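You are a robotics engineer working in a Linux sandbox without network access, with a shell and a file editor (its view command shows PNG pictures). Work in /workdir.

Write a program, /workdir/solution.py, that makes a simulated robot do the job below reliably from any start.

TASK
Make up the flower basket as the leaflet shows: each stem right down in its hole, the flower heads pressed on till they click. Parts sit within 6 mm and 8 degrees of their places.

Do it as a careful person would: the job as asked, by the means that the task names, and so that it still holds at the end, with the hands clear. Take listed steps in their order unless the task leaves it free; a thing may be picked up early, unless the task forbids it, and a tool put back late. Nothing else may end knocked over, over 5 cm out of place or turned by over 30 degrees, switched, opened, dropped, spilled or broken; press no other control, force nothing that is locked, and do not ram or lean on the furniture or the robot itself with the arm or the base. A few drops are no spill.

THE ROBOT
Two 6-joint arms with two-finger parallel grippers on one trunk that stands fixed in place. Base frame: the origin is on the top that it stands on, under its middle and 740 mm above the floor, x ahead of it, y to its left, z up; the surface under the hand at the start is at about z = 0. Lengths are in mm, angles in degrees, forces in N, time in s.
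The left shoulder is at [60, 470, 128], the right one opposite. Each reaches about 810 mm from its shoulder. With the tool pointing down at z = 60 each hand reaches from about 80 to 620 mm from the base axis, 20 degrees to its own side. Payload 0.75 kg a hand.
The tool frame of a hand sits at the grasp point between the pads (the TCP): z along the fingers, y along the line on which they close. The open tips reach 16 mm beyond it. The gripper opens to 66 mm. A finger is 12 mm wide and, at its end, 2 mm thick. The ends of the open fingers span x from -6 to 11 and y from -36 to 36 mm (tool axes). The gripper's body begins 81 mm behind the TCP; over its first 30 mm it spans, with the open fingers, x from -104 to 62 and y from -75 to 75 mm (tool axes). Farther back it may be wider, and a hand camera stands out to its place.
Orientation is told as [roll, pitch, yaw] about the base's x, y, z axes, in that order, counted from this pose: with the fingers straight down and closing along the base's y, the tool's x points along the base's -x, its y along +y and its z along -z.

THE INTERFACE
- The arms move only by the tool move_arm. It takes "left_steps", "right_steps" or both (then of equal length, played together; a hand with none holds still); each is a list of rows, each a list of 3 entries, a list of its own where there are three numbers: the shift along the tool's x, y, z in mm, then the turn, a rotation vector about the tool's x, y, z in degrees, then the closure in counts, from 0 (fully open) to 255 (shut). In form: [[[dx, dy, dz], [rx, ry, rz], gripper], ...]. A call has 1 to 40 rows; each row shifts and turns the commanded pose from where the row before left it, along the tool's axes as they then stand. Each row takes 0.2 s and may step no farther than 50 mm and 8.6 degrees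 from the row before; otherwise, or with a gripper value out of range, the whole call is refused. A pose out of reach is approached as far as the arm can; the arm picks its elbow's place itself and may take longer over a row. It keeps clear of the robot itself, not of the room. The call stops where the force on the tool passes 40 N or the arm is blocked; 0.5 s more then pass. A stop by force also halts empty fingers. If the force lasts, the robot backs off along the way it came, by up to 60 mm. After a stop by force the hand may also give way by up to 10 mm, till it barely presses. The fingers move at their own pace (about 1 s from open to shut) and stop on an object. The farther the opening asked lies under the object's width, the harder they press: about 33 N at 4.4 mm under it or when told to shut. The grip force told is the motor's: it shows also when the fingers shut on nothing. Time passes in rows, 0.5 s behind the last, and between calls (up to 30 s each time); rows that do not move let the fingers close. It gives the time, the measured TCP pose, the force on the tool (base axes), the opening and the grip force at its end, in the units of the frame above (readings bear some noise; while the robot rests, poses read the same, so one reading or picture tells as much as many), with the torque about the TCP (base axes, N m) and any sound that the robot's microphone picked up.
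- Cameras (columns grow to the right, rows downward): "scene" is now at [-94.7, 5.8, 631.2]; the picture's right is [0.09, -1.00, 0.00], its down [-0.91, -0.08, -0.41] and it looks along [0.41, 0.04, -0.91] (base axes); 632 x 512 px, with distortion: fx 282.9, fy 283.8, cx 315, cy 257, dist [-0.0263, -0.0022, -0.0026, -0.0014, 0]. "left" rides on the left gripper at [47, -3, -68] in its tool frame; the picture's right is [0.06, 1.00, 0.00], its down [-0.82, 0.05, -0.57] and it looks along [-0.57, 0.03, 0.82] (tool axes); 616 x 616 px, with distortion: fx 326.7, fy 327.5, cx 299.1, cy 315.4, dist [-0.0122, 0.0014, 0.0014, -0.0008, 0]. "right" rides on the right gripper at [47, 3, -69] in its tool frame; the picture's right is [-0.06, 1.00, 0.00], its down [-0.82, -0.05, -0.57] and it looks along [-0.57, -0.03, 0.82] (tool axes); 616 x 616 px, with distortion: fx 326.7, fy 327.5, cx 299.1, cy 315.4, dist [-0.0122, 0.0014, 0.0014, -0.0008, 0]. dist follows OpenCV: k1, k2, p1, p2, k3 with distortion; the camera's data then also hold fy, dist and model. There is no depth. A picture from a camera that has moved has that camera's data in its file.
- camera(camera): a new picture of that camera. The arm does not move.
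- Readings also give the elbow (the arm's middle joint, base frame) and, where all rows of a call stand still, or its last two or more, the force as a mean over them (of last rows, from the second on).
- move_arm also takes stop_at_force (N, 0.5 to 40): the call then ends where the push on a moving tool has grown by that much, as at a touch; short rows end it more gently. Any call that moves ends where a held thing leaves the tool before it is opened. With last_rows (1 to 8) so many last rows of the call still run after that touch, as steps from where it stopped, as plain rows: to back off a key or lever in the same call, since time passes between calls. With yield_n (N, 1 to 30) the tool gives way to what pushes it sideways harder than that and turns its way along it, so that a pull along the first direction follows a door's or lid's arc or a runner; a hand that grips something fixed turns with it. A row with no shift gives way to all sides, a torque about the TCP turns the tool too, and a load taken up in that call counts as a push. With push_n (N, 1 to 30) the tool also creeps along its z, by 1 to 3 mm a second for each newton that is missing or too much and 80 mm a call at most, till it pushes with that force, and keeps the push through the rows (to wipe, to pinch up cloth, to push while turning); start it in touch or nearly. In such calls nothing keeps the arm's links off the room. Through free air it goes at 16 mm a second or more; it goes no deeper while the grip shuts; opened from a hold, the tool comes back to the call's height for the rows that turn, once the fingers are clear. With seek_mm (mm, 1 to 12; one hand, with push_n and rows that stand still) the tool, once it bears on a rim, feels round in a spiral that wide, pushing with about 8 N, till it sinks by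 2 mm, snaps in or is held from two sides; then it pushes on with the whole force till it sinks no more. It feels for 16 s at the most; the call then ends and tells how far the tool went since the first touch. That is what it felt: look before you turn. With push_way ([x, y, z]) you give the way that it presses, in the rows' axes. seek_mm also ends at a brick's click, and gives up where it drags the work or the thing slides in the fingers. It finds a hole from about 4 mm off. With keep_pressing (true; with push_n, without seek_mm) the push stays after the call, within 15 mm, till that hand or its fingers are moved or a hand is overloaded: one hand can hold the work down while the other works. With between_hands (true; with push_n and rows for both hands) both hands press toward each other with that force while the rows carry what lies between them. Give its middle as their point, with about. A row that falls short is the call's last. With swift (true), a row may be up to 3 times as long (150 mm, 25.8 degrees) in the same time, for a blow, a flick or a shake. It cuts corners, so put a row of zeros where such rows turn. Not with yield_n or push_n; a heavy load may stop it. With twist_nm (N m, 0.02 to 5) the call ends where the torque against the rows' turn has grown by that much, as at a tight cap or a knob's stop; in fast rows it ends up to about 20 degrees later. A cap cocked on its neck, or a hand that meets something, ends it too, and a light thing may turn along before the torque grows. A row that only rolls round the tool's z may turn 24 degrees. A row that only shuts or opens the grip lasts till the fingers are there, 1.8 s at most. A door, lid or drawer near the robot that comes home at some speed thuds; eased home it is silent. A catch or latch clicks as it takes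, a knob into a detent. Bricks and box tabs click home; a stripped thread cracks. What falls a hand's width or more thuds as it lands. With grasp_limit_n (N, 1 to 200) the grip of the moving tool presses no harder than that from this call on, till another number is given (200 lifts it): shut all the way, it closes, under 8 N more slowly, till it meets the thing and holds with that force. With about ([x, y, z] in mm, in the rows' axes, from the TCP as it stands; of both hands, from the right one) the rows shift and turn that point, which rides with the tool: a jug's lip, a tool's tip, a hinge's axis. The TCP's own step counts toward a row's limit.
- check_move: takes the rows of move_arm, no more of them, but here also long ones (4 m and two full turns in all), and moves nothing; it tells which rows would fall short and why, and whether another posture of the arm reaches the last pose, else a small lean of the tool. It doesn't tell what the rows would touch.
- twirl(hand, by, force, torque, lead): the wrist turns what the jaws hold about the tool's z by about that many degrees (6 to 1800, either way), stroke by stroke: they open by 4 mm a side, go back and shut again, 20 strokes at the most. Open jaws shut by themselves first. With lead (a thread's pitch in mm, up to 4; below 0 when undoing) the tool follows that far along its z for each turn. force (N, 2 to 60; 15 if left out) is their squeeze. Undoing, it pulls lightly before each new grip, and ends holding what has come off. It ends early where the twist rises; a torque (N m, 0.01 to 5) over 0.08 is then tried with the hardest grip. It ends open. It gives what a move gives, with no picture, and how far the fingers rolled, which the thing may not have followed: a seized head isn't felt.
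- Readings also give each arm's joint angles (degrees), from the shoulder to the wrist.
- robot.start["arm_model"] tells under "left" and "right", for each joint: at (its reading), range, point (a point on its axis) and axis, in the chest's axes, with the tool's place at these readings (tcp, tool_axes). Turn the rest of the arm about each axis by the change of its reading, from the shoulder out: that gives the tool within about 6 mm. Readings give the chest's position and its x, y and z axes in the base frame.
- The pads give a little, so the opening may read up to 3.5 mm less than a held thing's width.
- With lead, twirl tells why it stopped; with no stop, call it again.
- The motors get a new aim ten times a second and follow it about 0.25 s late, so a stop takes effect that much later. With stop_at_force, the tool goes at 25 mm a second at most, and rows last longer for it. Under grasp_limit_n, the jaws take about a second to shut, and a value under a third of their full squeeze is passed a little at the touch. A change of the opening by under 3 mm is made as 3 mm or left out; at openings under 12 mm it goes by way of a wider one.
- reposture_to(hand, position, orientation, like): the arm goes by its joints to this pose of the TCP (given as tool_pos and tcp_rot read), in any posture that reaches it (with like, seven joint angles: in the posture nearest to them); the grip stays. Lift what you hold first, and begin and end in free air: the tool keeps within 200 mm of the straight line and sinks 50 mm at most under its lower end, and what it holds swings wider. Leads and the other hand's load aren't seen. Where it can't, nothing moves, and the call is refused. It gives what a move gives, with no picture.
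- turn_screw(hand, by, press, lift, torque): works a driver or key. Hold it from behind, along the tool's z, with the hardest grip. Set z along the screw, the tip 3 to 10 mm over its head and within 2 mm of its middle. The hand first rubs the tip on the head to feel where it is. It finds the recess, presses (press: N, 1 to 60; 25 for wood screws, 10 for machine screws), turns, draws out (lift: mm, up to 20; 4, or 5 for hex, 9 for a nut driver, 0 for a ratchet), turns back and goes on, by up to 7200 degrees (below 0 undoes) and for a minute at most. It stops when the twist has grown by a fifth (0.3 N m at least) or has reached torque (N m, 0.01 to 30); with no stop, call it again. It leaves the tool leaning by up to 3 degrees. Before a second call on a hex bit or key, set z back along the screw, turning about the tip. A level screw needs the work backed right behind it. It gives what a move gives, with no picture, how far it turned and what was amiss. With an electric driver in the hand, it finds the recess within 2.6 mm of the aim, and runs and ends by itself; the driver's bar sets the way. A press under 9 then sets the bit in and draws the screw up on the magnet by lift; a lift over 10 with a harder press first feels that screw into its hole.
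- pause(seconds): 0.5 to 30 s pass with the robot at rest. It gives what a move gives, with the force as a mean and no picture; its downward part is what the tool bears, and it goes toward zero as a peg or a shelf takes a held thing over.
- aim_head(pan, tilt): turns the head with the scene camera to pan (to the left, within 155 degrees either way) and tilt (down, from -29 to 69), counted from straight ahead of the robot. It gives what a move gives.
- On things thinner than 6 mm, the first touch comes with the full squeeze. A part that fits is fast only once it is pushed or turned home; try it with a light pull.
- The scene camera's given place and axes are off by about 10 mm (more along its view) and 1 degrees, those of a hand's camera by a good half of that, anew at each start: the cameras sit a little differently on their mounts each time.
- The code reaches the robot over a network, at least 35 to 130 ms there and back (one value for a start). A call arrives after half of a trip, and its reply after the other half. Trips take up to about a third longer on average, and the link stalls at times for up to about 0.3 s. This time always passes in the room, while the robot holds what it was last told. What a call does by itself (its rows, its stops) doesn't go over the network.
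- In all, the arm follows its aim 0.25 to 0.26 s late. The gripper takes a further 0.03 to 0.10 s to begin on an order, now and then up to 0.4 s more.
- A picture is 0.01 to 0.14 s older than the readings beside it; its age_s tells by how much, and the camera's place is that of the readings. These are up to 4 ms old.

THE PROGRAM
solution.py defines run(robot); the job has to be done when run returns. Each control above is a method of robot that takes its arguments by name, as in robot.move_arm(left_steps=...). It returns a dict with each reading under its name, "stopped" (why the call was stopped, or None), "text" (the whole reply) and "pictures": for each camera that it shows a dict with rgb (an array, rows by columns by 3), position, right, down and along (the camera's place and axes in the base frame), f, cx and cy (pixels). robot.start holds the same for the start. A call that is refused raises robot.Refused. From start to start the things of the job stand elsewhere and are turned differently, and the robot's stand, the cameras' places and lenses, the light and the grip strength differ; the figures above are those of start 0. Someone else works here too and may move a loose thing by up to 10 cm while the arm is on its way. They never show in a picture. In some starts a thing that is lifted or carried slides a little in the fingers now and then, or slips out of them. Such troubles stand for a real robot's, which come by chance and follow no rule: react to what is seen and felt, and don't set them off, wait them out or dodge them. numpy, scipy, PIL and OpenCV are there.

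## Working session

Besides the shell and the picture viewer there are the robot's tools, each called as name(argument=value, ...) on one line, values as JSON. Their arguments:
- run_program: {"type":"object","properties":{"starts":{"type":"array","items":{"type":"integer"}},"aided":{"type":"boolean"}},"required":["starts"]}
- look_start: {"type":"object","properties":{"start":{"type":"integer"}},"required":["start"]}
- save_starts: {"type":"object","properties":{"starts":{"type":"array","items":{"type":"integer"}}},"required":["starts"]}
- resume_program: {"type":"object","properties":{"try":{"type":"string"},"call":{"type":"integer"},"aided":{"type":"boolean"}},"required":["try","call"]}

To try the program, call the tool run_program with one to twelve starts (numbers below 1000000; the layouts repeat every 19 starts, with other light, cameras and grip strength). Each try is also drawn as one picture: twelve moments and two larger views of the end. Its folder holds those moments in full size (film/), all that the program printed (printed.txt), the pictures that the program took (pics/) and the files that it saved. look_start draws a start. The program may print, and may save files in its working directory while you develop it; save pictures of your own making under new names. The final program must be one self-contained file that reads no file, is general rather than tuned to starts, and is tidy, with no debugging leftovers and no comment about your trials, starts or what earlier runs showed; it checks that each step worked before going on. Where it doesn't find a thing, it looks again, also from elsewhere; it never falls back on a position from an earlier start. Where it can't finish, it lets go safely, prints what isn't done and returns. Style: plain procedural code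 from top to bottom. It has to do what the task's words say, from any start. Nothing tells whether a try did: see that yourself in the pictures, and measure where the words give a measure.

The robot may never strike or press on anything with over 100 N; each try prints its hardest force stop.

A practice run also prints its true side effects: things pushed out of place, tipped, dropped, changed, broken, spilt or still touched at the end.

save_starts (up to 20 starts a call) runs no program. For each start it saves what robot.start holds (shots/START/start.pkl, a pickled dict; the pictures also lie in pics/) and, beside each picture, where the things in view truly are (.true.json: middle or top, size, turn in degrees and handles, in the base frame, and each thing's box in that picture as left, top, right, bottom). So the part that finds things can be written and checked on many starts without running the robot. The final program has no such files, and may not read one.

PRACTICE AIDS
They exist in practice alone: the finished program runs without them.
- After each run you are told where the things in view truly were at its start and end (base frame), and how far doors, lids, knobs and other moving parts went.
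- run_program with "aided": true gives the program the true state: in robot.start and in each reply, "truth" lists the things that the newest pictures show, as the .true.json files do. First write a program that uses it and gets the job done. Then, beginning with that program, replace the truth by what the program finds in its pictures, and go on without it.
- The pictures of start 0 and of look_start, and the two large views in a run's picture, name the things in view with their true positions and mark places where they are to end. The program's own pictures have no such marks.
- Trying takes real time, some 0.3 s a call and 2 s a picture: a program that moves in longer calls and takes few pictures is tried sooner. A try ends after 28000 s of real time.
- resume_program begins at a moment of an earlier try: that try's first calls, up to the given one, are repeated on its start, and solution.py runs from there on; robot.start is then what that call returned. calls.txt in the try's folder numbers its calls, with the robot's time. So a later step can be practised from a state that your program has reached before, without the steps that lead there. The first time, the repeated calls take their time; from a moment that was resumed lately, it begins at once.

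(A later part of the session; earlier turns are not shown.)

run_program(starts=[0,1,4,5,6,7,9,13,14,15,16,18], aided=true)

```text
start 0: the program ran to its end; ended at 4749 s after 3839 calls; force stops 0; side effects: none; picture: runs/024_start0/film.png
truly, at the start (base frame, mm): foam-filled basket middle [270.0, 28.0, 31.0], turned 157.0 degrees; short stem middle [262.0, -143.0, 44.0], turned -84.0 degrees; long stem middle [320.0, -137.0, 59.0], turned -84.0 degrees; leaf sprig middle [453.0, -177.0, 10.0], turned -153.0 degrees; short stem middle [267.0, -198.0, 44.0], turned -84.0 degrees; long stem middle [325.0, -192.0, 59.0], turned -84.0 degrees; leaf sprig middle [336.0, -301.0, 48.0], turned -84.0 degrees; short stem middle [273.0, -252.0, 44.0], turned -84.0 degrees; long stem middle [330.0, -247.0, 59.0], turned -84.0 degrees; leaf sprig middle [388.0, -241.0, 48.0], turned -84.0 degrees; lily middle [382.0, -187.0, 89.0], turned -84.0 degrees; cosmos head middle [289.0, 359.0, 17.0], turned -94.0 degrees; pompom head middle [363.0, 353.0, 24.0], turned -94.0 degrees; cosmos head middle [284.0, 289.0, 17.0], turned -94.0 degrees; pompom head middle [357.0, 283.0, 24.0], turned -94.0 degrees; cosmos head middle [278.0, 219.0, 17.0], turned -94.0 degrees
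truly, at the end (base frame, mm): foam-filled basket middle [271.0, 29.0, 31.0], turned 157.0 degrees; long stem middle [256.0, -2.0, 77.0], turned -34.0 degrees; leaf sprig middle [332.0, 37.0, 66.0], turned 14.0 degrees; leaf sprig middle [233.0, 79.0, 66.0], turned -44.0 degrees; long stem middle [248.0, 58.0, 77.0], turned -23.0 degrees; leaf sprig middle [247.0, -27.0, 66.0], turned -112.0 degrees; lily middle [269.0, 27.0, 107.0], turned -62.0 degrees; cosmos head middle [215.0, 22.0, 107.0], turned 128.0 degrees; pompom head middle [246.0, 59.0, 144.0], turned -117.0 degrees; cosmos head middle [303.0, -14.0, 107.0], turned -87.0 degrees; pompom head middle [256.0, -1.0, 144.0], turned -129.0 degrees; cosmos head middle [293.0, 81.0, 107.0], turned -113.0 degrees; pompom head middle [307.0, 31.0, 144.0], turned -107.0 degrees; green napkin middle [338.0, 540.0, 15.0], its own corners [[309.0, 519.0, 1.0], [284.0, 550.0, 30.0], [276.0, 601.0, 3.0], [434.0, 466.0, 1.0]], 29% lying open; bloom tray middle [320.0, 286.0, 7.0], turned -94.0 degrees; stem block middle [329.0, -219.0, 17.0], turned -84.0 degrees
Trouble: a part has left its place
Trouble: a long stem is not to be found
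Trouble: a long stem is not to be found
Trouble: a long stem is not to be found
Trouble: a long stem is not to be found
Trouble: a long stem is not to be found
Trouble: a long stem is not to be found
Trouble: a long stem is not to be found
Trouble: a long stem is not to be found
Trouble: a long stem is not to be found
Trouble: a long stem is not to be found
Trouble: a long stem is not to be found
Trouble: a long stem is not to be found
Trouble: a long stem is not to be found
Trouble: a long stem is not to be found
Trouble: a long stem is not to be found
Trouble: a long stem is not to be found
Trouble: a long stem is not to be found
Trouble: a long stem is not to be found
Trouble: a long stem is not to be found
Trouble: a long stem is not to be found
Trouble: a long stem is not to be found
Trouble: a long stem is not to be found
Trouble: a long stem is not to be found
Trouble: a long stem is not to be found
Trouble: a long stem is not to be found
Trouble: a long stem is not to be found
Trouble: a long stem is not to be found
Trouble: a long stem is not to be found
Trouble: a long stem is not to be found
Not done: 1 x long stem not in the basket
Not done: 1 x pompom head not in the basket
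set 14 snaps 6 cpu 399 wall 7536

start 1: the program ran to its end; ended at 1046 s after 854 calls; force stops 0; side effects: bloom high is still touched; picture: runs/024_start1/film.png
truly, at the start (base frame, mm): foam-filled basket middle [274.0, -11.0, 31.0], turned -86.0 degrees; short stem middle [227.0, -191.0, 44.0], turned -106.0 degrees; long stem middle [282.0, -207.0, 59.0], turned -106.0 degrees; leaf sprig middle [181.0, -349.0, 48.0], turned -106.0 degrees; short stem middle [211.0, -244.0, 44.0], turned -106.0 degrees; long stem middle [267.0, -260.0, 59.0], turned -106.0 degrees; leaf sprig middle [237.0, -366.0, 48.0], turned -106.0 degrees; short stem middle [196.0, -297.0, 44.0], turned -106.0 degrees; long stem middle [252.0, -313.0, 59.0], turned -106.0 degrees; leaf sprig middle [320.0, -361.0, 50.0], turned 75.0 degrees; lily middle [341.0, -193.0, 12.0], turned 67.0 degrees; cosmos head middle [225.0, 295.0, 17.0], turned -93.0 degrees; pompom head middle [299.0, 291.0, 24.0], turned -93.0 degrees; cosmos head middle [221.0, 226.0, 17.0], turned -93.0 degrees; pompom head middle [295.0, 221.0, 24.0], turned -93.0 degrees; cosmos head middle [217.0, 156.0, 17.0], turned -93.0 degrees
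truly, at the end (base frame, mm): foam-filled basket middle [280.0, 11.0, 31.0], turned -106.0 degrees; short stem middle [321.0, 50.0, 62.0], turned -128.0 degrees; long stem middle [255.0, -12.0, 77.0], turned -114.0 degrees; leaf sprig middle [340.0, -7.0, 66.0], turned 16.0 degrees; short stem middle [226.0, 27.0, 62.0], turned -49.0 degrees; long stem middle [315.0, 2.0, 77.0], turned -139.0 degrees; leaf sprig middle [266.0, 72.0, 66.0], turned -162.0 degrees; short stem middle [293.0, -43.0, 62.0], turned -33.0 degrees; long stem middle [304.0, 579.0, 223.0], turned -103.0 degrees; leaf sprig middle [235.0, -31.0, 66.0], turned -113.0 degrees; lily middle [281.0, 13.0, 107.0], turned -29.0 degrees; cosmos head middle [226.0, 29.0, 107.0], turned -77.0 degrees; pompom head middle [317.0, 4.0, 144.0], turned -130.0 degrees; cosmos head middle [292.0, -42.0, 107.0], turned -119.0 degrees; pompom head middle [333.0, 530.0, 259.0], turned -134.0 degrees; cosmos head middle [323.0, 51.0, 107.0], turned -73.0 degrees
Trouble: the basket has been moved
Trouble: the basket has been moved
Trouble: the basket has been moved
Trouble: the lily is not where it was
Trouble: a part has left its place
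Trouble: the long stem is not where it was set
Traceback (most recent call last):
  File "solution.py", line 2143, in run
    try: _run(robot)
         ~~~~^^^^^^^
  File "solution.py", line 2042, in run
    if take_step(robot):
       ~~~~~~~~~^^^^^^^
  File "solution.py", line 1992, in take_step
    way = arm["tries"] < 4 and hover(robot, hand)
                               ~~~~~^^^^^^^^^^^^^
  File "solution.py", line 2116, in g
    r = f(*a, **k)
  File "solution.py", line 1862, in hover
    way = way_to_put(hand, part["kind"], arm["in hand"], arm["grip"]["width"])
  File "solution.py", line 1631, in way_to_put
    way = way_to_set(hand, kind, in_hand, width)
  File "solution.py", line 1593, in way_to_set
    rise = max(basket_top() + 14 - seats[0, 2, 3], engagement(kind) + 36)
                                   ~~~~~^^^^^^^^^
IndexError: too many indices for array: array is 1-dimensional, but 3 were indexed

set 1 snaps 6 cpu 75 wall 2484

start 4: the program ran to its end; ended at 167 s after 164 calls; force stops 0; side effects: none; picture: runs/024_start4/film.png
truly, at the start (base frame, mm): foam-filled basket middle [323.0, 31.0, 31.0], turned -89.0 degrees; short stem middle [267.0, -132.0, 44.0], turned -90.0 degrees; long stem middle [325.0, -132.0, 59.0], turned -90.0 degrees; leaf sprig middle [248.0, -291.0, 50.0], turned -62.0 degrees; short stem middle [267.0, -187.0, 44.0], turned -90.0 degrees; long stem middle [325.0, -187.0, 59.0], turned -90.0 degrees; leaf sprig middle [325.0, -297.0, 48.0], turned -90.0 degrees; short stem middle [267.0, -242.0, 44.0], turned -90.0 degrees; long stem middle [325.0, -242.0, 59.0], turned -90.0 degrees; leaf sprig middle [419.0, -327.0, 10.0], turned 158.0 degrees; lily middle [396.0, -28.0, 12.0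], turned 142.0 degrees; cosmos head middle [280.0, 347.0, 17.0], turned -85.0 degrees; pompom head middle [353.0, 354.0, 24.0], turned -85.0 degrees; cosmos head middle [286.0, 277.0, 17.0], turned -85.0 degrees; pompom head middle [360.0, 284.0, 24.0], turned -85.0 degrees; cosmos head middle [293.0, 207.0, 17.0], turned -85.0 degrees
truly, at the end (base frame, mm): foam-filled basket middle [322.0, 32.0, 31.0], turned -90.0 degrees; short stem middle [267.0, -132.0, 44.0], turned -90.0 degrees; long stem middle [325.0, -132.0, 59.0], turned -90.0 degrees; leaf sprig middle [384.0, 32.0, 66.0], turned 80.0 degrees; short stem middle [267.0, -187.0, 44.0], turned -90.0 degrees; long stem middle [325.0, -187.0, 59.0], turned -90.0 degrees; leaf sprig middle [291.0, 85.0, 66.0], turned -61.0 degrees; short stem middle [267.0, -242.0, 44.0], turned -90.0 degrees; long stem middle [325.0, -242.0, 59.0], turned -90.0 degrees; leaf sprig middle [419.0, -327.0, 10.0], turned 158.0 degrees; lily middle [396.0, -27.0, 12.0], turned 142.0 degrees; cosmos head middle [280.0, 347.0, 17.0], turned -85.0 degrees; pompom head middle [353.0, 354.0, 24.0], turned -85.0 degrees; cosmos head middle [286.0, 277.0, 17.0], turned -85.0 degrees; pompom head middle [360.0, 284.0, 24.0], turned -85.0 degrees; cosmos head middle [293.0, 207.0, 17.0], turned -85.0 degrees
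Trouble: there is no room to take a leaf sprig
Trouble: there is no room to take a leaf sprig
Trouble: there is no room to take a leaf sprig
Trouble: there is no room to take a leaf sprig
Trouble: there is no room to take a leaf sprig
Trouble: there is no room to take a leaf sprig
Trouble: there is no room to take a leaf sprig
Trouble: there is no room to take a leaf sprig
Trouble: there is no room to take a leaf sprig
Trouble: there is no room to take a leaf sprig
Trouble: there is no room to take a leaf sprig
Trouble: there is no room to take a leaf sprig
Trouble: there is no room to take a leaf sprig
Trouble: there is no room to take a leaf sprig
Trouble: there is no room to take a leaf sprig
Trouble: there is no room to take a leaf sprig
Trouble: there is no room to take a leaf sprig
Trouble: there is no room to take a leaf sprig
Trouble: there is no room to take a leaf sprig
Trouble: there is no room to take a leaf sprig
Trouble: there is no room to take a leaf sprig
Trouble: there is no room to take a leaf sprig
Trouble: there is no room to take a leaf sprig
Trouble: there is no room to take a leaf sprig
Trouble: there is no room to take a leaf sprig
Trouble: there is no room to take a leaf sprig
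Trouble: there is no room to take a leaf sprig
Trouble: there is no room to take a leaf sprig
Trouble: there is no room to take a leaf sprig
Trouble: there is no room to take a leaf sprig
Not done: 1 x leaf sprig not in the basket
Not done: 3 x short stem not in the basket
Not done: 3 x long stem not in the basket
Not done: 3 x cosmos head not in the basket
Not done: 3 x pompom head not in the basket
Not done: 1 x lily not in the basket
set 2 snaps 0 cpu 22 wall 310

start 5: the program ran to its end; ended at 703 s after 598 calls; force stops 0; side effects: none; picture: runs/024_start5/film.png
truly, at the start (base frame, mm): foam-filled basket middle [327.0, 31.0, 31.0], turned 77.0 degrees; short stem middle [260.0, -140.0, 44.0], turned -84.0 degrees; long stem middle [318.0, -134.0, 59.0], turned -84.0 degrees; leaf sprig middle [278.0, -304.0, 48.0], turned -84.0 degrees; short stem middle [266.0, -195.0, 44.0], turned -84.0 degrees; long stem middle [324.0, -189.0, 59.0], turned -84.0 degrees; leaf sprig middle [514.0, -125.0, 10.0], turned -143.0 degrees; short stem middle [272.0, -249.0, 44.0], turned -84.0 degrees; long stem middle [330.0, -243.0, 59.0], turned -84.0 degrees; leaf sprig middle [336.0, -298.0, 48.0], turned -8.0 degrees; lily middle [381.0, -183.0, 89.0], turned -84.0 degrees; cosmos head middle [279.0, 345.0, 17.0], turned -84.0 degrees; pompom head middle [353.0, 352.0, 24.0], turned -84.0 degrees; cosmos head middle [286.0, 275.0, 17.0], turned -84.0 degrees; pompom head middle [360.0, 282.0, 24.0], turned -84.0 degrees; cosmos head middle [293.0, 205.0, 17.0], turned -84.0 degrees
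truly, at the end (base frame, mm): foam-filled basket middle [327.0, 33.0, 31.0], turned 76.0 degrees; short stem middle [311.0, 87.0, 62.0], turned -80.0 degrees; long stem middle [336.0, -1.0, 77.0], turned -39.0 degrees; leaf sprig middle [370.0, 77.0, 66.0], turned -95.0 degrees; short stem middle [381.0, 20.0, 62.0], turned -79.0 degrees; long stem middle [293.0, 41.0, 77.0], turned -79.0 degrees; leaf sprig middle [343.0, -27.0, 66.0], turned 173.0 degrees; short stem middle [287.0, -7.0, 62.0], turned -89.0 degrees; long stem middle [351.0, 59.0, 77.0], turned -81.0 degrees; leaf sprig middle [266.0, 48.0, 66.0], turned 30.0 degrees; lily middle [324.0, 32.0, 107.0], turned -85.0 degrees; cosmos head middle [310.0, 88.0, 107.0], turned -87.0 degrees; pompom head middle [293.0, 41.0, 144.0], turned -112.0 degrees; cosmos head middle [286.0, -6.0, 107.0], turned -100.0 degrees; pompom head middle [350.0, 61.0, 144.0], turned -103.0 degrees; cosmos head middle [380.0, 21.0, 107.0], turned -128.0 degrees
set 16 snaps 6 cpu 38 wall 1472

start 6: the program ran to its end; ended at 2779 s after 1834 calls; force stops 0; side effects: none; picture: runs/024_start6/film.png
truly, at the start (base frame, mm): foam-filled basket middle [338.0, -6.0, 31.0], turned -92.0 degrees; short stem middle [277.0, -178.0, 44.0], turned -92.0 degrees; long stem middle [335.0, -180.0, 59.0], turned -92.0 degrees; leaf sprig middle [271.0, -343.0, 48.0], turned -92.0 degrees; short stem middle [275.0, -233.0, 44.0], turned -92.0 degrees; long stem middle [333.0, -235.0, 59.0], turned -92.0 degrees; leaf sprig middle [355.0, -517.0, 10.0], turned -109.0 degrees; short stem middle [273.0, -288.0, 44.0], turned -92.0 degrees; long stem middle [331.0, -290.0, 59.0], turned -92.0 degrees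; leaf sprig middle [555.0, -232.0, 11.0], turned 128.0 degrees; lily middle [446.0, -194.0, 12.0], turned -162.0 degrees; cosmos head middle [289.0, 285.0, 17.0], turned -90.0 degrees; pompom head middle [363.0, 285.0, 24.0], turned -90.0 degrees; cosmos head middle [289.0, 215.0, 17.0], turned -90.0 degrees; pompom head middle [363.0, 215.0, 24.0], turned -90.0 degrees; cosmos head middle [289.0, 145.0, 17.0], turned -90.0 degrees
truly, at the end (base frame, mm): foam-filled basket middle [339.0, -6.0, 31.0], turned -93.0 degrees; short stem middle [365.0, -56.0, 62.0], turned -95.0 degrees; long stem middle [318.0, -35.0, 77.0], turned -79.0 degrees; leaf sprig middle [306.0, -58.0, 66.0], turned -63.0 degrees; short stem middle [283.0, -3.0, 62.0], turned -80.0 degrees; long stem middle [373.0, -7.0, 77.0], turned -102.0 degrees; leaf sprig middle [311.0, 49.0, 66.0], turned -7.0 degrees; short stem middle [368.0, 42.0, 62.0], turned -85.0 degrees; long stem middle [324.0, 25.0, 77.0], turned -55.0 degrees; leaf sprig middle [167.0, -154.0, 10.0], turned 124.0 degrees; lily middle [338.0, -3.0, 107.0], turned 176.0 degrees; cosmos head middle [368.0, 44.0, 107.0], turned -134.0 degrees; pompom head middle [325.0, 23.0, 144.0], turned -111.0 degrees; cosmos head middle [365.0, -56.0, 107.0], turned -101.0 degrees; pompom head middle [373.0, -7.0, 144.0], turned -101.0 degrees; cosmos head middle [283.0, -3.0, 107.0], turned 4.0 degrees
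Trouble: the leaf sprig is not where it was
Trouble: a part has left its place
Not done: 1 x leaf sprig not in the basket
set 15 snaps 6 cpu 163 wall 5090

start 7: the program ran to its end; ended at 2047 s after 1658 calls; force stops 0; side effects: none; picture: runs/024_start7/film.png
truly, at the start (base frame, mm): foam-filled basket middle [304.0, 37.0, 31.0], turned -98.0 degrees; short stem middle [249.0, -117.0, 44.0], turned -93.0 degrees; long stem middle [306.0, -120.0, 59.0], turned -93.0 degrees; leaf sprig middle [298.0, -285.0, 48.0], turned 123.0 degrees; short stem middle [246.0, -172.0, 44.0], turned -93.0 degrees; long stem middle [304.0, -175.0, 59.0], turned -93.0 degrees; leaf sprig middle [379.0, -291.0, 50.0], turned 61.0 degrees; short stem middle [243.0, -227.0, 44.0], turned -93.0 degrees; long stem middle [301.0, -230.0, 59.0], turned -93.0 degrees; leaf sprig middle [358.0, -233.0, 48.0], turned -93.0 degrees; lily middle [360.0, -179.0, 89.0], turned -93.0 degrees; cosmos head middle [262.0, 334.0, 17.0], turned -83.0 degrees; pompom head middle [336.0, 343.0, 24.0], turned -83.0 degrees; cosmos head middle [271.0, 264.0, 17.0], turned -83.0 degrees; pompom head middle [344.0, 273.0, 24.0], turned -83.0 degrees; cosmos head middle [279.0, 195.0, 17.0], turned -83.0 degrees
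truly, at the end (base frame, mm): foam-filled basket middle [511.0, -353.0, 31.0], turned 21.0 degrees; short stem middle [530.0, -406.0, 62.0], turned -86.0 degrees; long stem middle [498.0, -321.0, 77.0], turned -77.0 degrees; leaf sprig middle [471.0, -401.0, 66.0], turned 126.0 degrees; short stem middle [411.0, -467.0, 5.0], turned -118.0 degrees; long stem middle [544.0, -359.0, 77.0], turned -73.0 degrees; leaf sprig middle [572.0, -364.0, 66.0], turned -18.0 degrees; short stem middle [456.0, -345.0, 62.0], turned -27.0 degrees; long stem middle [487.0, -380.0, 77.0], turned -123.0 degrees; leaf sprig middle [489.0, -295.0, 66.0], turned -175.0 degrees; lily middle [509.0, -355.0, 107.0], turned -66.0 degrees; cosmos head middle [529.0, -405.0, 107.0], turned -83.0 degrees; pompom head middle [486.0, -378.0, 144.0], turned -143.0 degrees; cosmos head middle [383.0, -423.0, 14.0], turned 26.0 degrees; pompom head middle [542.0, -357.0, 144.0], turned -143.0 degrees; cosmos head middle [456.0, -344.0, 107.0], turned -142.0 degrees
Trouble: a part has left its place
Trouble: a part has left its place
Trouble: a part has left its place
Trouble: the arm stopped: stopped in row 5 (right hand): the held thing left the tool; the commanded pose is now the measured one
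Trouble: there is no room to take a leaf sprig
Trouble: there is no room to take a leaf sprig
Trouble: there is no room to take a leaf sprig
Trouble: there is no room to take a leaf sprig
Trouble: there is no room to take a leaf sprig
Trouble: there is no room to take a leaf sprig
Trouble: there is no room to take a leaf sprig
Trouble: there is no room to take a leaf sprig
Trouble: there is no room to take a leaf sprig
Trouble: there is no room to take a leaf sprig
Trouble: there is no room to take a leaf sprig
Trouble: there is no room to take a leaf sprig
Trouble: there is no room to take a leaf sprig
Trouble: there is no room to take a leaf sprig
Trouble: there is no room to take a leaf sprig
Trouble: there is no room to take a leaf sprig
Trouble: there is no room to take a leaf sprig
Trouble: there is no room to take a leaf sprig
Trouble: there is no room to take a leaf sprig
Trouble: there is no room to take a leaf sprig
Trouble: there is no room to take a leaf sprig
Trouble: there is no room to take a leaf sprig
Trouble: there is no room to take a leaf sprig
Trouble: there is no room to take a leaf sprig
Trouble: there is no room to take a leaf sprig
Trouble: there is no room to take a leaf sprig
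Not done: 1 x leaf sprig not in the basket
Not done: 2 x pompom head not in the basket
Not done: 1 x lily not in the basket
set 12 snaps 6 cpu 165 wall 4469

start 9: the program ran to its end; ended at 4004 s after 3349 calls; force stops 0; side effects: none; picture: runs/024_start9/film.png
truly, at the start (base frame, mm): foam-filled basket middle [324.0, -83.0, 31.0], turned -97.0 degrees; short stem middle [267.0, -233.0, 44.0], turned -90.0 degrees; long stem middle [325.0, -232.0, 59.0], turned -90.0 degrees; leaf sprig middle [267.0, -397.0, 48.0], turned -90.0 degrees; short stem middle [267.0, -288.0, 44.0], turned -90.0 degrees; long stem middle [325.0, -287.0, 59.0], turned -90.0 degrees; leaf sprig middle [325.0, -397.0, 48.0], turned -90.0 degrees; short stem middle [267.0, -343.0, 44.0], turned -90.0 degrees; long stem middle [325.0, -342.0, 59.0], turned -90.0 degrees; leaf sprig middle [436.0, -195.0, 10.0], turned -149.0 degrees; lily middle [382.0, -288.0, 89.0], turned -90.0 degrees; cosmos head middle [285.0, 253.0, 17.0], turned -92.0 degrees; pompom head middle [359.0, 250.0, 24.0], turned -92.0 degrees; cosmos head middle [282.0, 183.0, 17.0], turned -92.0 degrees; pompom head middle [356.0, 180.0, 24.0], turned -92.0 degrees; cosmos head middle [279.0, 113.0, 17.0], turned -92.0 degrees
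truly, at the end (base frame, mm): foam-filled basket middle [327.0, -81.0, 31.0], turned -97.0 degrees; long stem middle [307.0, -108.0, 77.0], turned -76.0 degrees; leaf sprig middle [389.0, -88.0, 66.0], turned -70.0 degrees; long stem middle [361.0, -86.0, 77.0], turned -82.0 degrees; leaf sprig middle [303.0, -24.0, 66.0], turned -51.0 degrees; long stem middle [313.0, -47.0, 77.0], turned -46.0 degrees; leaf sprig middle [291.0, -131.0, 66.0], turned 46.0 degrees; lily middle [326.0, -83.0, 107.0], turned -68.0 degrees; cosmos head middle [270.0, -72.0, 107.0], turned -70.0 degrees; pompom head middle [312.0, -45.0, 144.0], turned -120.0 degrees; cosmos head middle [361.0, -36.0, 107.0], turned -150.0 degrees; pompom head middle [309.0, -106.0, 144.0], turned -115.0 degrees; cosmos head middle [349.0, -132.0, 107.0], turned -27.0 degrees; pompom head middle [359.0, -88.0, 144.0], turned -104.0 degrees; green napkin middle [338.0, 440.0, 15.0], its own corners [[309.0, 419.0, 1.0], [284.0, 450.0, 30.0], [276.0, 501.0, 3.0], [434.0, 366.0, 1.0]], 29% lying open; stem block middle [324.0, -315.0, 17.0], turned -91.0 degrees
Trouble: the cosmos head was not gripped as planned
Trouble: a part has left its place
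Trouble: a part has left its place
Trouble: a long stem is not to be found
Trouble: a long stem is not to be found
Trouble: a long stem is not to be found
Trouble: a long stem is not to be found
Trouble: a long stem is not to be found
Trouble: a long stem is not to be found
Trouble: a long stem is not to be found
Trouble: a long stem is not to be found
Trouble: a long stem is not to be found
Trouble: a long stem is not to be found
Trouble: a long stem is not to be found
Trouble: a long stem is not to be found
Trouble: a long stem is not to be found
Trouble: a long stem is not to be found
Trouble: a long stem is not to be found
Trouble: a long stem is not to be found
Trouble: a long stem is not to be found
Trouble: a long stem is not to be found
Trouble: a long stem is not to be found
Trouble: a long stem is not to be found
Trouble: a long stem is not to be found
Trouble: a long stem is not to be found
Trouble: a long stem is not to be found
Trouble: a long stem is not to be found
Trouble: a long stem is not to be found
Trouble: a long stem is not to be found
Trouble: a long stem is not to be found
Not done: 3 x long stem not in the basket
Not done: 3 x pompom head not in the basket
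set 10 snaps 6 cpu 377 wall 6604

start 13: the program ran to its end; ended at 728 s after 624 calls; force stops 0; side effects: none; picture: runs/024_start13/film.png
truly, at the start (base frame, mm): foam-filled basket middle [335.0, 16.0, 31.0], turned -93.0 degrees; short stem middle [251.0, -117.0, 44.0], turned -89.0 degrees; long stem middle [309.0, -116.0, 59.0], turned -89.0 degrees; leaf sprig middle [254.0, -282.0, 48.0], turned -89.0 degrees; short stem middle [252.0, -172.0, 44.0], turned -89.0 degrees; long stem middle [310.0, -171.0, 59.0], turned -89.0 degrees; leaf sprig middle [364.0, -310.0, 50.0], turned -42.0 degrees; short stem middle [253.0, -227.0, 44.0], turned -89.0 degrees; long stem middle [311.0, -226.0, 59.0], turned -89.0 degrees; leaf sprig middle [369.0, -225.0, 48.0], turned -89.0 degrees; lily middle [367.0, -170.0, 89.0], turned -89.0 degrees; cosmos head middle [257.0, 332.0, 17.0], turned -84.0 degrees; pompom head middle [330.0, 340.0, 24.0], turned -84.0 degrees; cosmos head middle [264.0, 263.0, 17.0], turned -84.0 degrees; pompom head middle [337.0, 270.0, 24.0], turned -84.0 degrees; cosmos head middle [271.0, 193.0, 17.0], turned -84.0 degrees
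truly, at the end (base frame, mm): foam-filled basket middle [336.0, 17.0, 31.0], turned -92.0 degrees; short stem middle [366.0, 65.0, 62.0], turned -97.0 degrees; long stem middle [318.0, -12.0, 77.0], turned -51.0 degrees; leaf sprig middle [307.0, 71.0, 66.0], turned -111.0 degrees; short stem middle [281.0, 18.0, 62.0], turned -81.0 degrees; long stem middle [372.0, 17.0, 77.0], turned -97.0 degrees; leaf sprig middle [304.0, -36.0, 66.0], turned -151.0 degrees; short stem middle [363.0, -32.0, 62.0], turned -93.0 degrees; long stem middle [320.0, 50.0, 77.0], turned -47.0 degrees; leaf sprig middle [398.0, 16.0, 66.0], turned -122.0 degrees; lily middle [338.0, 19.0, 107.0], turned -85.0 degrees; cosmos head middle [282.0, 17.0, 107.0], turned -140.0 degrees; pompom head middle [321.0, 52.0, 144.0], turned -113.0 degrees; cosmos head middle [366.0, 65.0, 107.0], turned -47.0 degrees; pompom head middle [319.0, -11.0, 144.0], turned -109.0 degrees; cosmos head middle [363.0, -32.0, 107.0], turned -99.0 degrees
Trouble: the cosmos head was not gripped as planned
Trouble: no free way for the arm
set 16 snaps 6 cpu 45 wall 1567

start 14: the program ran to its end; ended at 184 s after 168 calls; force stops 0; side effects: none; picture: runs/024_start14/film.png
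truly, at the start (base frame, mm): foam-filled basket middle [302.0, 32.0, 31.0], turned -84.0 degrees; short stem middle [267.0, -133.0, 44.0], turned -90.0 degrees; long stem middle [325.0, -132.0, 59.0], turned -90.0 degrees; leaf sprig middle [250.0, -297.0, 44.0], turned 77.0 degrees; short stem middle [267.0, -188.0, 44.0], turned -90.0 degrees; long stem middle [325.0, -187.0, 59.0], turned -90.0 degrees; leaf sprig middle [352.0, -318.0, 50.0], turned -40.0 degrees; short stem middle [267.0, -243.0, 44.0], turned -90.0 degrees; long stem middle [325.0, -242.0, 59.0], turned -90.0 degrees; leaf sprig middle [438.0, -74.0, 10.0], turned -31.0 degrees; lily middle [425.0, -155.0, 12.0], turned -168.0 degrees; cosmos head middle [264.0, 360.0, 17.0], turned -87.0 degrees; pompom head middle [338.0, 364.0, 24.0], turned -87.0 degrees; cosmos head middle [269.0, 290.0, 17.0], turned -87.0 degrees; pompom head middle [342.0, 294.0, 24.0], turned -87.0 degrees; cosmos head middle [273.0, 220.0, 17.0], turned -87.0 degrees
truly, at the end (base frame, mm): foam-filled basket middle [303.0, 32.0, 31.0], turned -83.0 degrees; short stem middle [267.0, -133.0, 44.0], turned -90.0 degrees; long stem middle [325.0, -132.0, 59.0], turned -90.0 degrees; leaf sprig middle [364.0, 38.0, 66.0], turned 165.0 degrees; short stem middle [267.0, -188.0, 44.0], turned -90.0 degrees; long stem middle [325.0, -187.0, 59.0], turned -90.0 degrees; leaf sprig middle [267.0, 82.0, 66.0], turned 3.0 degrees; short stem middle [267.0, -243.0, 44.0], turned -90.0 degrees; long stem middle [325.0, -242.0, 59.0], turned -90.0 degrees; leaf sprig middle [438.0, -74.0, 10.0], turned -31.0 degrees; lily middle [425.0, -155.0, 12.0], turned -168.0 degrees; cosmos head middle [264.0, 360.0, 17.0],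 turned -87.0 degrees; pompom head middle [338.0, 364.0, 24.0], turned -87.0 degrees; cosmos head middle [269.0, 290.0, 17.0], turned -87.0 degrees; pompom head middle [342.0, 294.0, 24.0], turned -87.0 degrees; cosmos head middle [273.0, 220.0, 17.0], turned -87.0 degrees
Trouble: there is no room to take a leaf sprig
Trouble: there is no room to take a leaf sprig
Trouble: there is no room to take a leaf sprig
Trouble: there is no room to take a leaf sprig
Trouble: there is no room to take a leaf sprig
Trouble: there is no room to take a leaf sprig
Trouble: there is no room to take a leaf sprig
Trouble: there is no room to take a leaf sprig
Trouble: there is no room to take a leaf sprig
Trouble: there is no room to take a leaf sprig
Trouble: there is no room to take a leaf sprig
Trouble: there is no room to take a leaf sprig
Trouble: there is no room to take a leaf sprig
Trouble: there is no room to take a leaf sprig
Trouble: there is no room to take a leaf sprig
Trouble: there is no room to take a leaf sprig
Trouble: there is no room to take a leaf sprig
Trouble: there is no room to take a leaf sprig
Trouble: there is no room to take a leaf sprig
Trouble: there is no room to take a leaf sprig
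Trouble: there is no room to take a leaf sprig
Trouble: there is no room to take a leaf sprig
Trouble: there is no room to take a leaf sprig
Trouble: there is no room to take a leaf sprig
Trouble: there is no room to take a leaf sprig
Trouble: there is no room to take a leaf sprig
Trouble: there is no room to take a leaf sprig
Trouble: there is no room to take a leaf sprig
Trouble: there is no room to take a leaf sprig
Trouble: there is no room to take a leaf sprig
Not done: 1 x leaf sprig not in the basket
Not done: 3 x short stem not in the basket
Not done: 3 x long stem not in the basket
Not done: 3 x cosmos head not in the basket
Not done: 3 x pompom head not in the basket
Not done: 1 x lily not in the basket
set 2 snaps 0 cpu 25 wall 313

start 15: the program ran to its end; ended at 3531 s after 2828 calls; force stops 0; side effects: none; picture: runs/024_start15/film.png
truly, at the start (base frame, mm): foam-filled basket middle [293.0, 26.0, 31.0], turned 110.0 degrees; short stem middle [276.0, -133.0, 44.0], turned -88.0 degrees; long stem middle [334.0, -131.0, 59.0], turned -88.0 degrees; leaf sprig middle [299.0, -328.0, 50.0], turned 148.0 degrees; short stem middle [278.0, -188.0, 44.0], turned -88.0 degrees; long stem middle [336.0, -186.0, 59.0], turned -88.0 degrees; leaf sprig middle [434.0, -319.0, 10.0], turned -46.0 degrees; short stem middle [280.0, -243.0, 44.0], turned -88.0 degrees; long stem middle [338.0, -241.0, 59.0], turned -88.0 degrees; leaf sprig middle [396.0, -239.0, 48.0], turned -88.0 degrees; lily middle [394.0, -185.0, 89.0], turned -88.0 degrees; cosmos head middle [261.0, 336.0, 17.0], turned -86.0 degrees; pompom head middle [335.0, 341.0, 24.0], turned -86.0 degrees; cosmos head middle [266.0, 267.0, 17.0], turned -86.0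 degrees; pompom head middle [339.0, 272.0, 24.0], turned -86.0 degrees; cosmos head middle [270.0, 197.0, 17.0], turned -86.0 degrees
truly, at the end (base frame, mm): foam-filled basket middle [293.0, 24.0, 31.0], turned 110.0 degrees; short stem middle [346.0, 43.0, 62.0], turned -93.0 degrees; long stem middle [319.0, 3.0, 77.0], turned -9.0 degrees; leaf sprig middle [234.0, 4.0, 66.0], turned 145.0 degrees; short stem middle [283.0, -30.0, 62.0], turned -71.0 degrees; long stem middle [261.0, 13.0, 77.0], turned -65.0 degrees; leaf sprig middle [341.0, -16.0, 66.0], turned 175.0 degrees; short stem middle [251.0, 60.0, 62.0], turned -93.0 degrees; long stem middle [299.0, 57.0, 77.0], turned -65.0 degrees; leaf sprig middle [305.0, 85.0, 66.0], turned -102.0 degrees; lily middle [295.0, 23.0, 107.0], turned -55.0 degrees; cosmos head middle [251.0, 60.0, 107.0], turned -97.0 degrees; pompom head middle [299.0, 55.0, 144.0], turned -124.0 degrees; cosmos head middle [284.0, -28.0, 107.0], turned -137.0 degrees; pompom head middle [264.0, 15.0, 144.0], turned -118.0 degrees; cosmos head middle [346.0, 43.0, 107.0], turned -22.0 degrees
Trouble: the short stem did not stay in its place
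Trouble: a part has left its place
Trouble: a leaf sprig is not to be found
Trouble: a part has left its place
Trouble: there is no room to take a short stem
Trouble: there is no room to take a short stem
Trouble: there is no room to take a short stem
Trouble: there is no room to take a short stem
Trouble: there is no room to take a short stem
Trouble: there is no room to take a short stem
Trouble: there is no room to take a short stem
Trouble: there is no room to take a short stem
Trouble: there is no room to take a short stem
Trouble: there is no room to take a short stem
Trouble: there is no room to take a short stem
Trouble: there is no room to take a short stem
Trouble: there is no room to take a short stem
Trouble: there is no room to take a short stem
Trouble: there is no room to take a short stem
Trouble: there is no room to take a short stem
Trouble: there is no room to take a short stem
Trouble: there is no room to take a short stem
Trouble: there is no room to take a short stem
Trouble: there is no room to take a short stem
Trouble: there is no room to take a short stem
Trouble: there is no room to take a short stem
Trouble: there is no room to take a short stem
Trouble: there is no room to take a short stem
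Trouble: there is no room to take a short stem
Trouble: there is no room to take a short stem
Not done: 1 x short stem not in the basket
Not done: 1 x long stem not in the basket
Not done: 1 x cosmos head not in the basket
Not done: 2 x pompom head not in the basket
set 11 snaps 6 cpu 316 wall 5998

start 16: the program ran to its end; ended at 735 s after 614 calls; force stops 0; side effects: none; picture: runs/024_start16/film.png
truly, at the start (base frame, mm): foam-filled basket middle [286.0, -74.0, 31.0], turned -26.0 degrees; short stem middle [202.0, -230.0, 44.0], turned -87.0 degrees; long stem middle [260.0, -227.0, 59.0], turned -87.0 degrees; leaf sprig middle [200.0, -390.0, 50.0], turned -119.0 degrees; short stem middle [205.0, -285.0, 44.0], turned -87.0 degrees; long stem middle [263.0, -282.0, 59.0], turned -87.0 degrees; leaf sprig middle [332.0, -395.0, 44.0], turned -13.0 degrees; short stem middle [208.0, -340.0, 44.0], turned -87.0 degrees; long stem middle [266.0, -337.0, 59.0], turned -87.0 degrees; leaf sprig middle [350.0, -179.0, 10.0], turned 44.0 degrees; lily middle [320.0, -279.0, 89.0], turned -87.0 degrees; cosmos head middle [234.0, 240.0, 17.0], turned -94.0 degrees; pompom head middle [307.0, 235.0, 24.0], turned -94.0 degrees; cosmos head middle [229.0, 170.0, 17.0], turned -94.0 degrees; pompom head middle [303.0, 165.0, 24.0], turned -94.0 degrees; cosmos head middle [225.0, 100.0, 17.0], turned -94.0 degrees
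truly, at the end (base frame, mm): foam-filled basket middle [287.0, -73.0, 31.0], turned -27.0 degrees; short stem middle [342.0, -69.0, 62.0], turned -96.0 degrees; long stem middle [253.0, -75.0, 77.0], turned -86.0 degrees; leaf sprig middle [315.0, -16.0, 66.0], turned -54.0 degrees; short stem middle [256.0, -26.0, 62.0], turned -76.0 degrees; long stem middle [307.0, -102.0, 77.0], turned -38.0 degrees; leaf sprig middle [225.0, -76.0, 66.0], turned 34.0 degrees; short stem middle [262.0, -123.0, 62.0], turned 14.0 degrees; long stem middle [301.0, -41.0, 77.0], turned -66.0 degrees; leaf sprig middle [321.0, -124.0, 66.0], turned 163.0 degrees; lily middle [285.0, -75.0, 107.0], turned -63.0 degrees; cosmos head middle [341.0, -67.0, 107.0], turned -112.0 degrees; pompom head middle [299.0, -40.0, 144.0], turned -114.0 degrees; cosmos head middle [256.0, -26.0, 107.0], turned -104.0 degrees; pompom head middle [256.0, -75.0, 144.0], turned -109.0 degrees; cosmos head middle [262.0, -123.0, 107.0], turned -87.0 degrees
set 16 snaps 6 cpu 44 wall 1551

start 18: the program ran to its end; ended at 210 s after 193 calls; force stops 0; side effects: none; picture: runs/024_start18/film.png
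truly, at the start (base frame, mm): foam-filled basket middle [283.0, 15.0, 31.0], turned -100.0 degrees; short stem middle [196.0, -127.0, 44.0], turned -92.0 degrees; long stem middle [254.0, -129.0, 59.0], turned -92.0 degrees; leaf sprig middle [380.0, -21.0, 44.0], turned -81.0 degrees; short stem middle [194.0, -182.0, 44.0], turned -92.0 degrees; long stem middle [252.0, -184.0, 59.0], turned -92.0 degrees; leaf sprig middle [283.0, -317.0, 44.0], turned -8.0 degrees; short stem middle [193.0, -237.0, 44.0], turned -92.0 degrees; long stem middle [251.0, -239.0, 59.0], turned -92.0 degrees; leaf sprig middle [350.0, -266.0, 10.0], turned -176.0 degrees; lily middle [309.0, -185.0, 89.0], turned -91.0 degrees; cosmos head middle [231.0, 326.0, 17.0], turned -87.0 degrees; pompom head middle [305.0, 331.0, 24.0], turned -87.0 degrees; cosmos head middle [235.0, 257.0, 17.0], turned -87.0 degrees; pompom head middle [309.0, 261.0, 24.0], turned -87.0 degrees; cosmos head middle [239.0, 187.0, 17.0], turned -87.0 degrees
truly, at the end (base frame, mm): foam-filled basket middle [283.0, 15.0, 31.0], turned -100.0 degrees; short stem middle [196.0, -127.0, 44.0], turned -92.0 degrees; long stem middle [254.0, -129.0, 59.0], turned -92.0 degrees; leaf sprig middle [345.0, 4.0, 66.0], turned -44.0 degrees; short stem middle [194.0, -182.0, 44.0], turned -92.0 degrees; long stem middle [252.0, -184.0, 59.0], turned -92.0 degrees; leaf sprig middle [262.0, 74.0, 66.0], turned 97.0 degrees; short stem middle [193.0, -237.0, 44.0], turned -92.0 degrees; long stem middle [251.0, -239.0, 59.0], turned -92.0 degrees; leaf sprig middle [350.0, -266.0, 10.0], turned -176.0 degrees; lily middle [309.0, -185.0, 89.0], turned -91.0 degrees; cosmos head middle [231.0, 326.0, 17.0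], turned -87.0 degrees; pompom head middle [305.0, 331.0, 24.0], turned -87.0 degrees; cosmos head middle [235.0, 257.0, 17.0], turned -87.0 degrees; pompom head middle [309.0, 261.0, 24.0], turned -87.0 degrees; cosmos head middle [239.0, 187.0, 17.0], turned -87.0 degrees
Trouble: there is no room to take a leaf sprig
Trouble: there is no room to take a leaf sprig
Trouble: there is no room to take a leaf sprig
Trouble: there is no room to take a leaf sprig
Trouble: there is no room to take a leaf sprig
Trouble: there is no room to take a leaf sprig
Trouble: there is no room to take a leaf sprig
Trouble: there is no room to take a leaf sprig
Trouble: there is no room to take a leaf sprig
Trouble: there is no room to take a leaf sprig
Trouble: there is no room to take a leaf sprig
Trouble: there is no room to take a leaf sprig
Trouble: there is no room to take a leaf sprig
Trouble: there is no room to take a leaf sprig
Trouble: there is no room to take a leaf sprig
Trouble: there is no room to take a leaf sprig
Trouble: there is no room to take a leaf sprig
Trouble: there is no room to take a leaf sprig
Trouble: there is no room to take a leaf sprig
Trouble: there is no room to take a leaf sprig
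Trouble: there is no room to take a leaf sprig
Trouble: there is no room to take a leaf sprig
Trouble: there is no room to take a leaf sprig
Trouble: there is no room to take a leaf sprig
Trouble: there is no room to take a leaf sprig
Trouble: there is no room to take a leaf sprig
Trouble: there is no room to take a leaf sprig
Trouble: there is no room to take a leaf sprig
Trouble: there is no room to take a leaf sprig
Trouble: there is no room to take a leaf sprig
Not done: 1 x leaf sprig not in the basket
Not done: 3 x short stem not in the basket
Not done: 3 x long stem not in the basket
Not done: 3 x cosmos head not in the basket
Not done: 3 x pompom head not in the basket
Not done: 1 x lily not in the basket
set 2 snaps 0 cpu 24 wall 380
```

```bash
cd /workdir; ls runs | tail -12
```

```text
024_start0
024_start1
024_start13
024_start14
024_start15
024_start16
024_start18
024_start4
024_start5
024_start6
024_start7
024_start9
```

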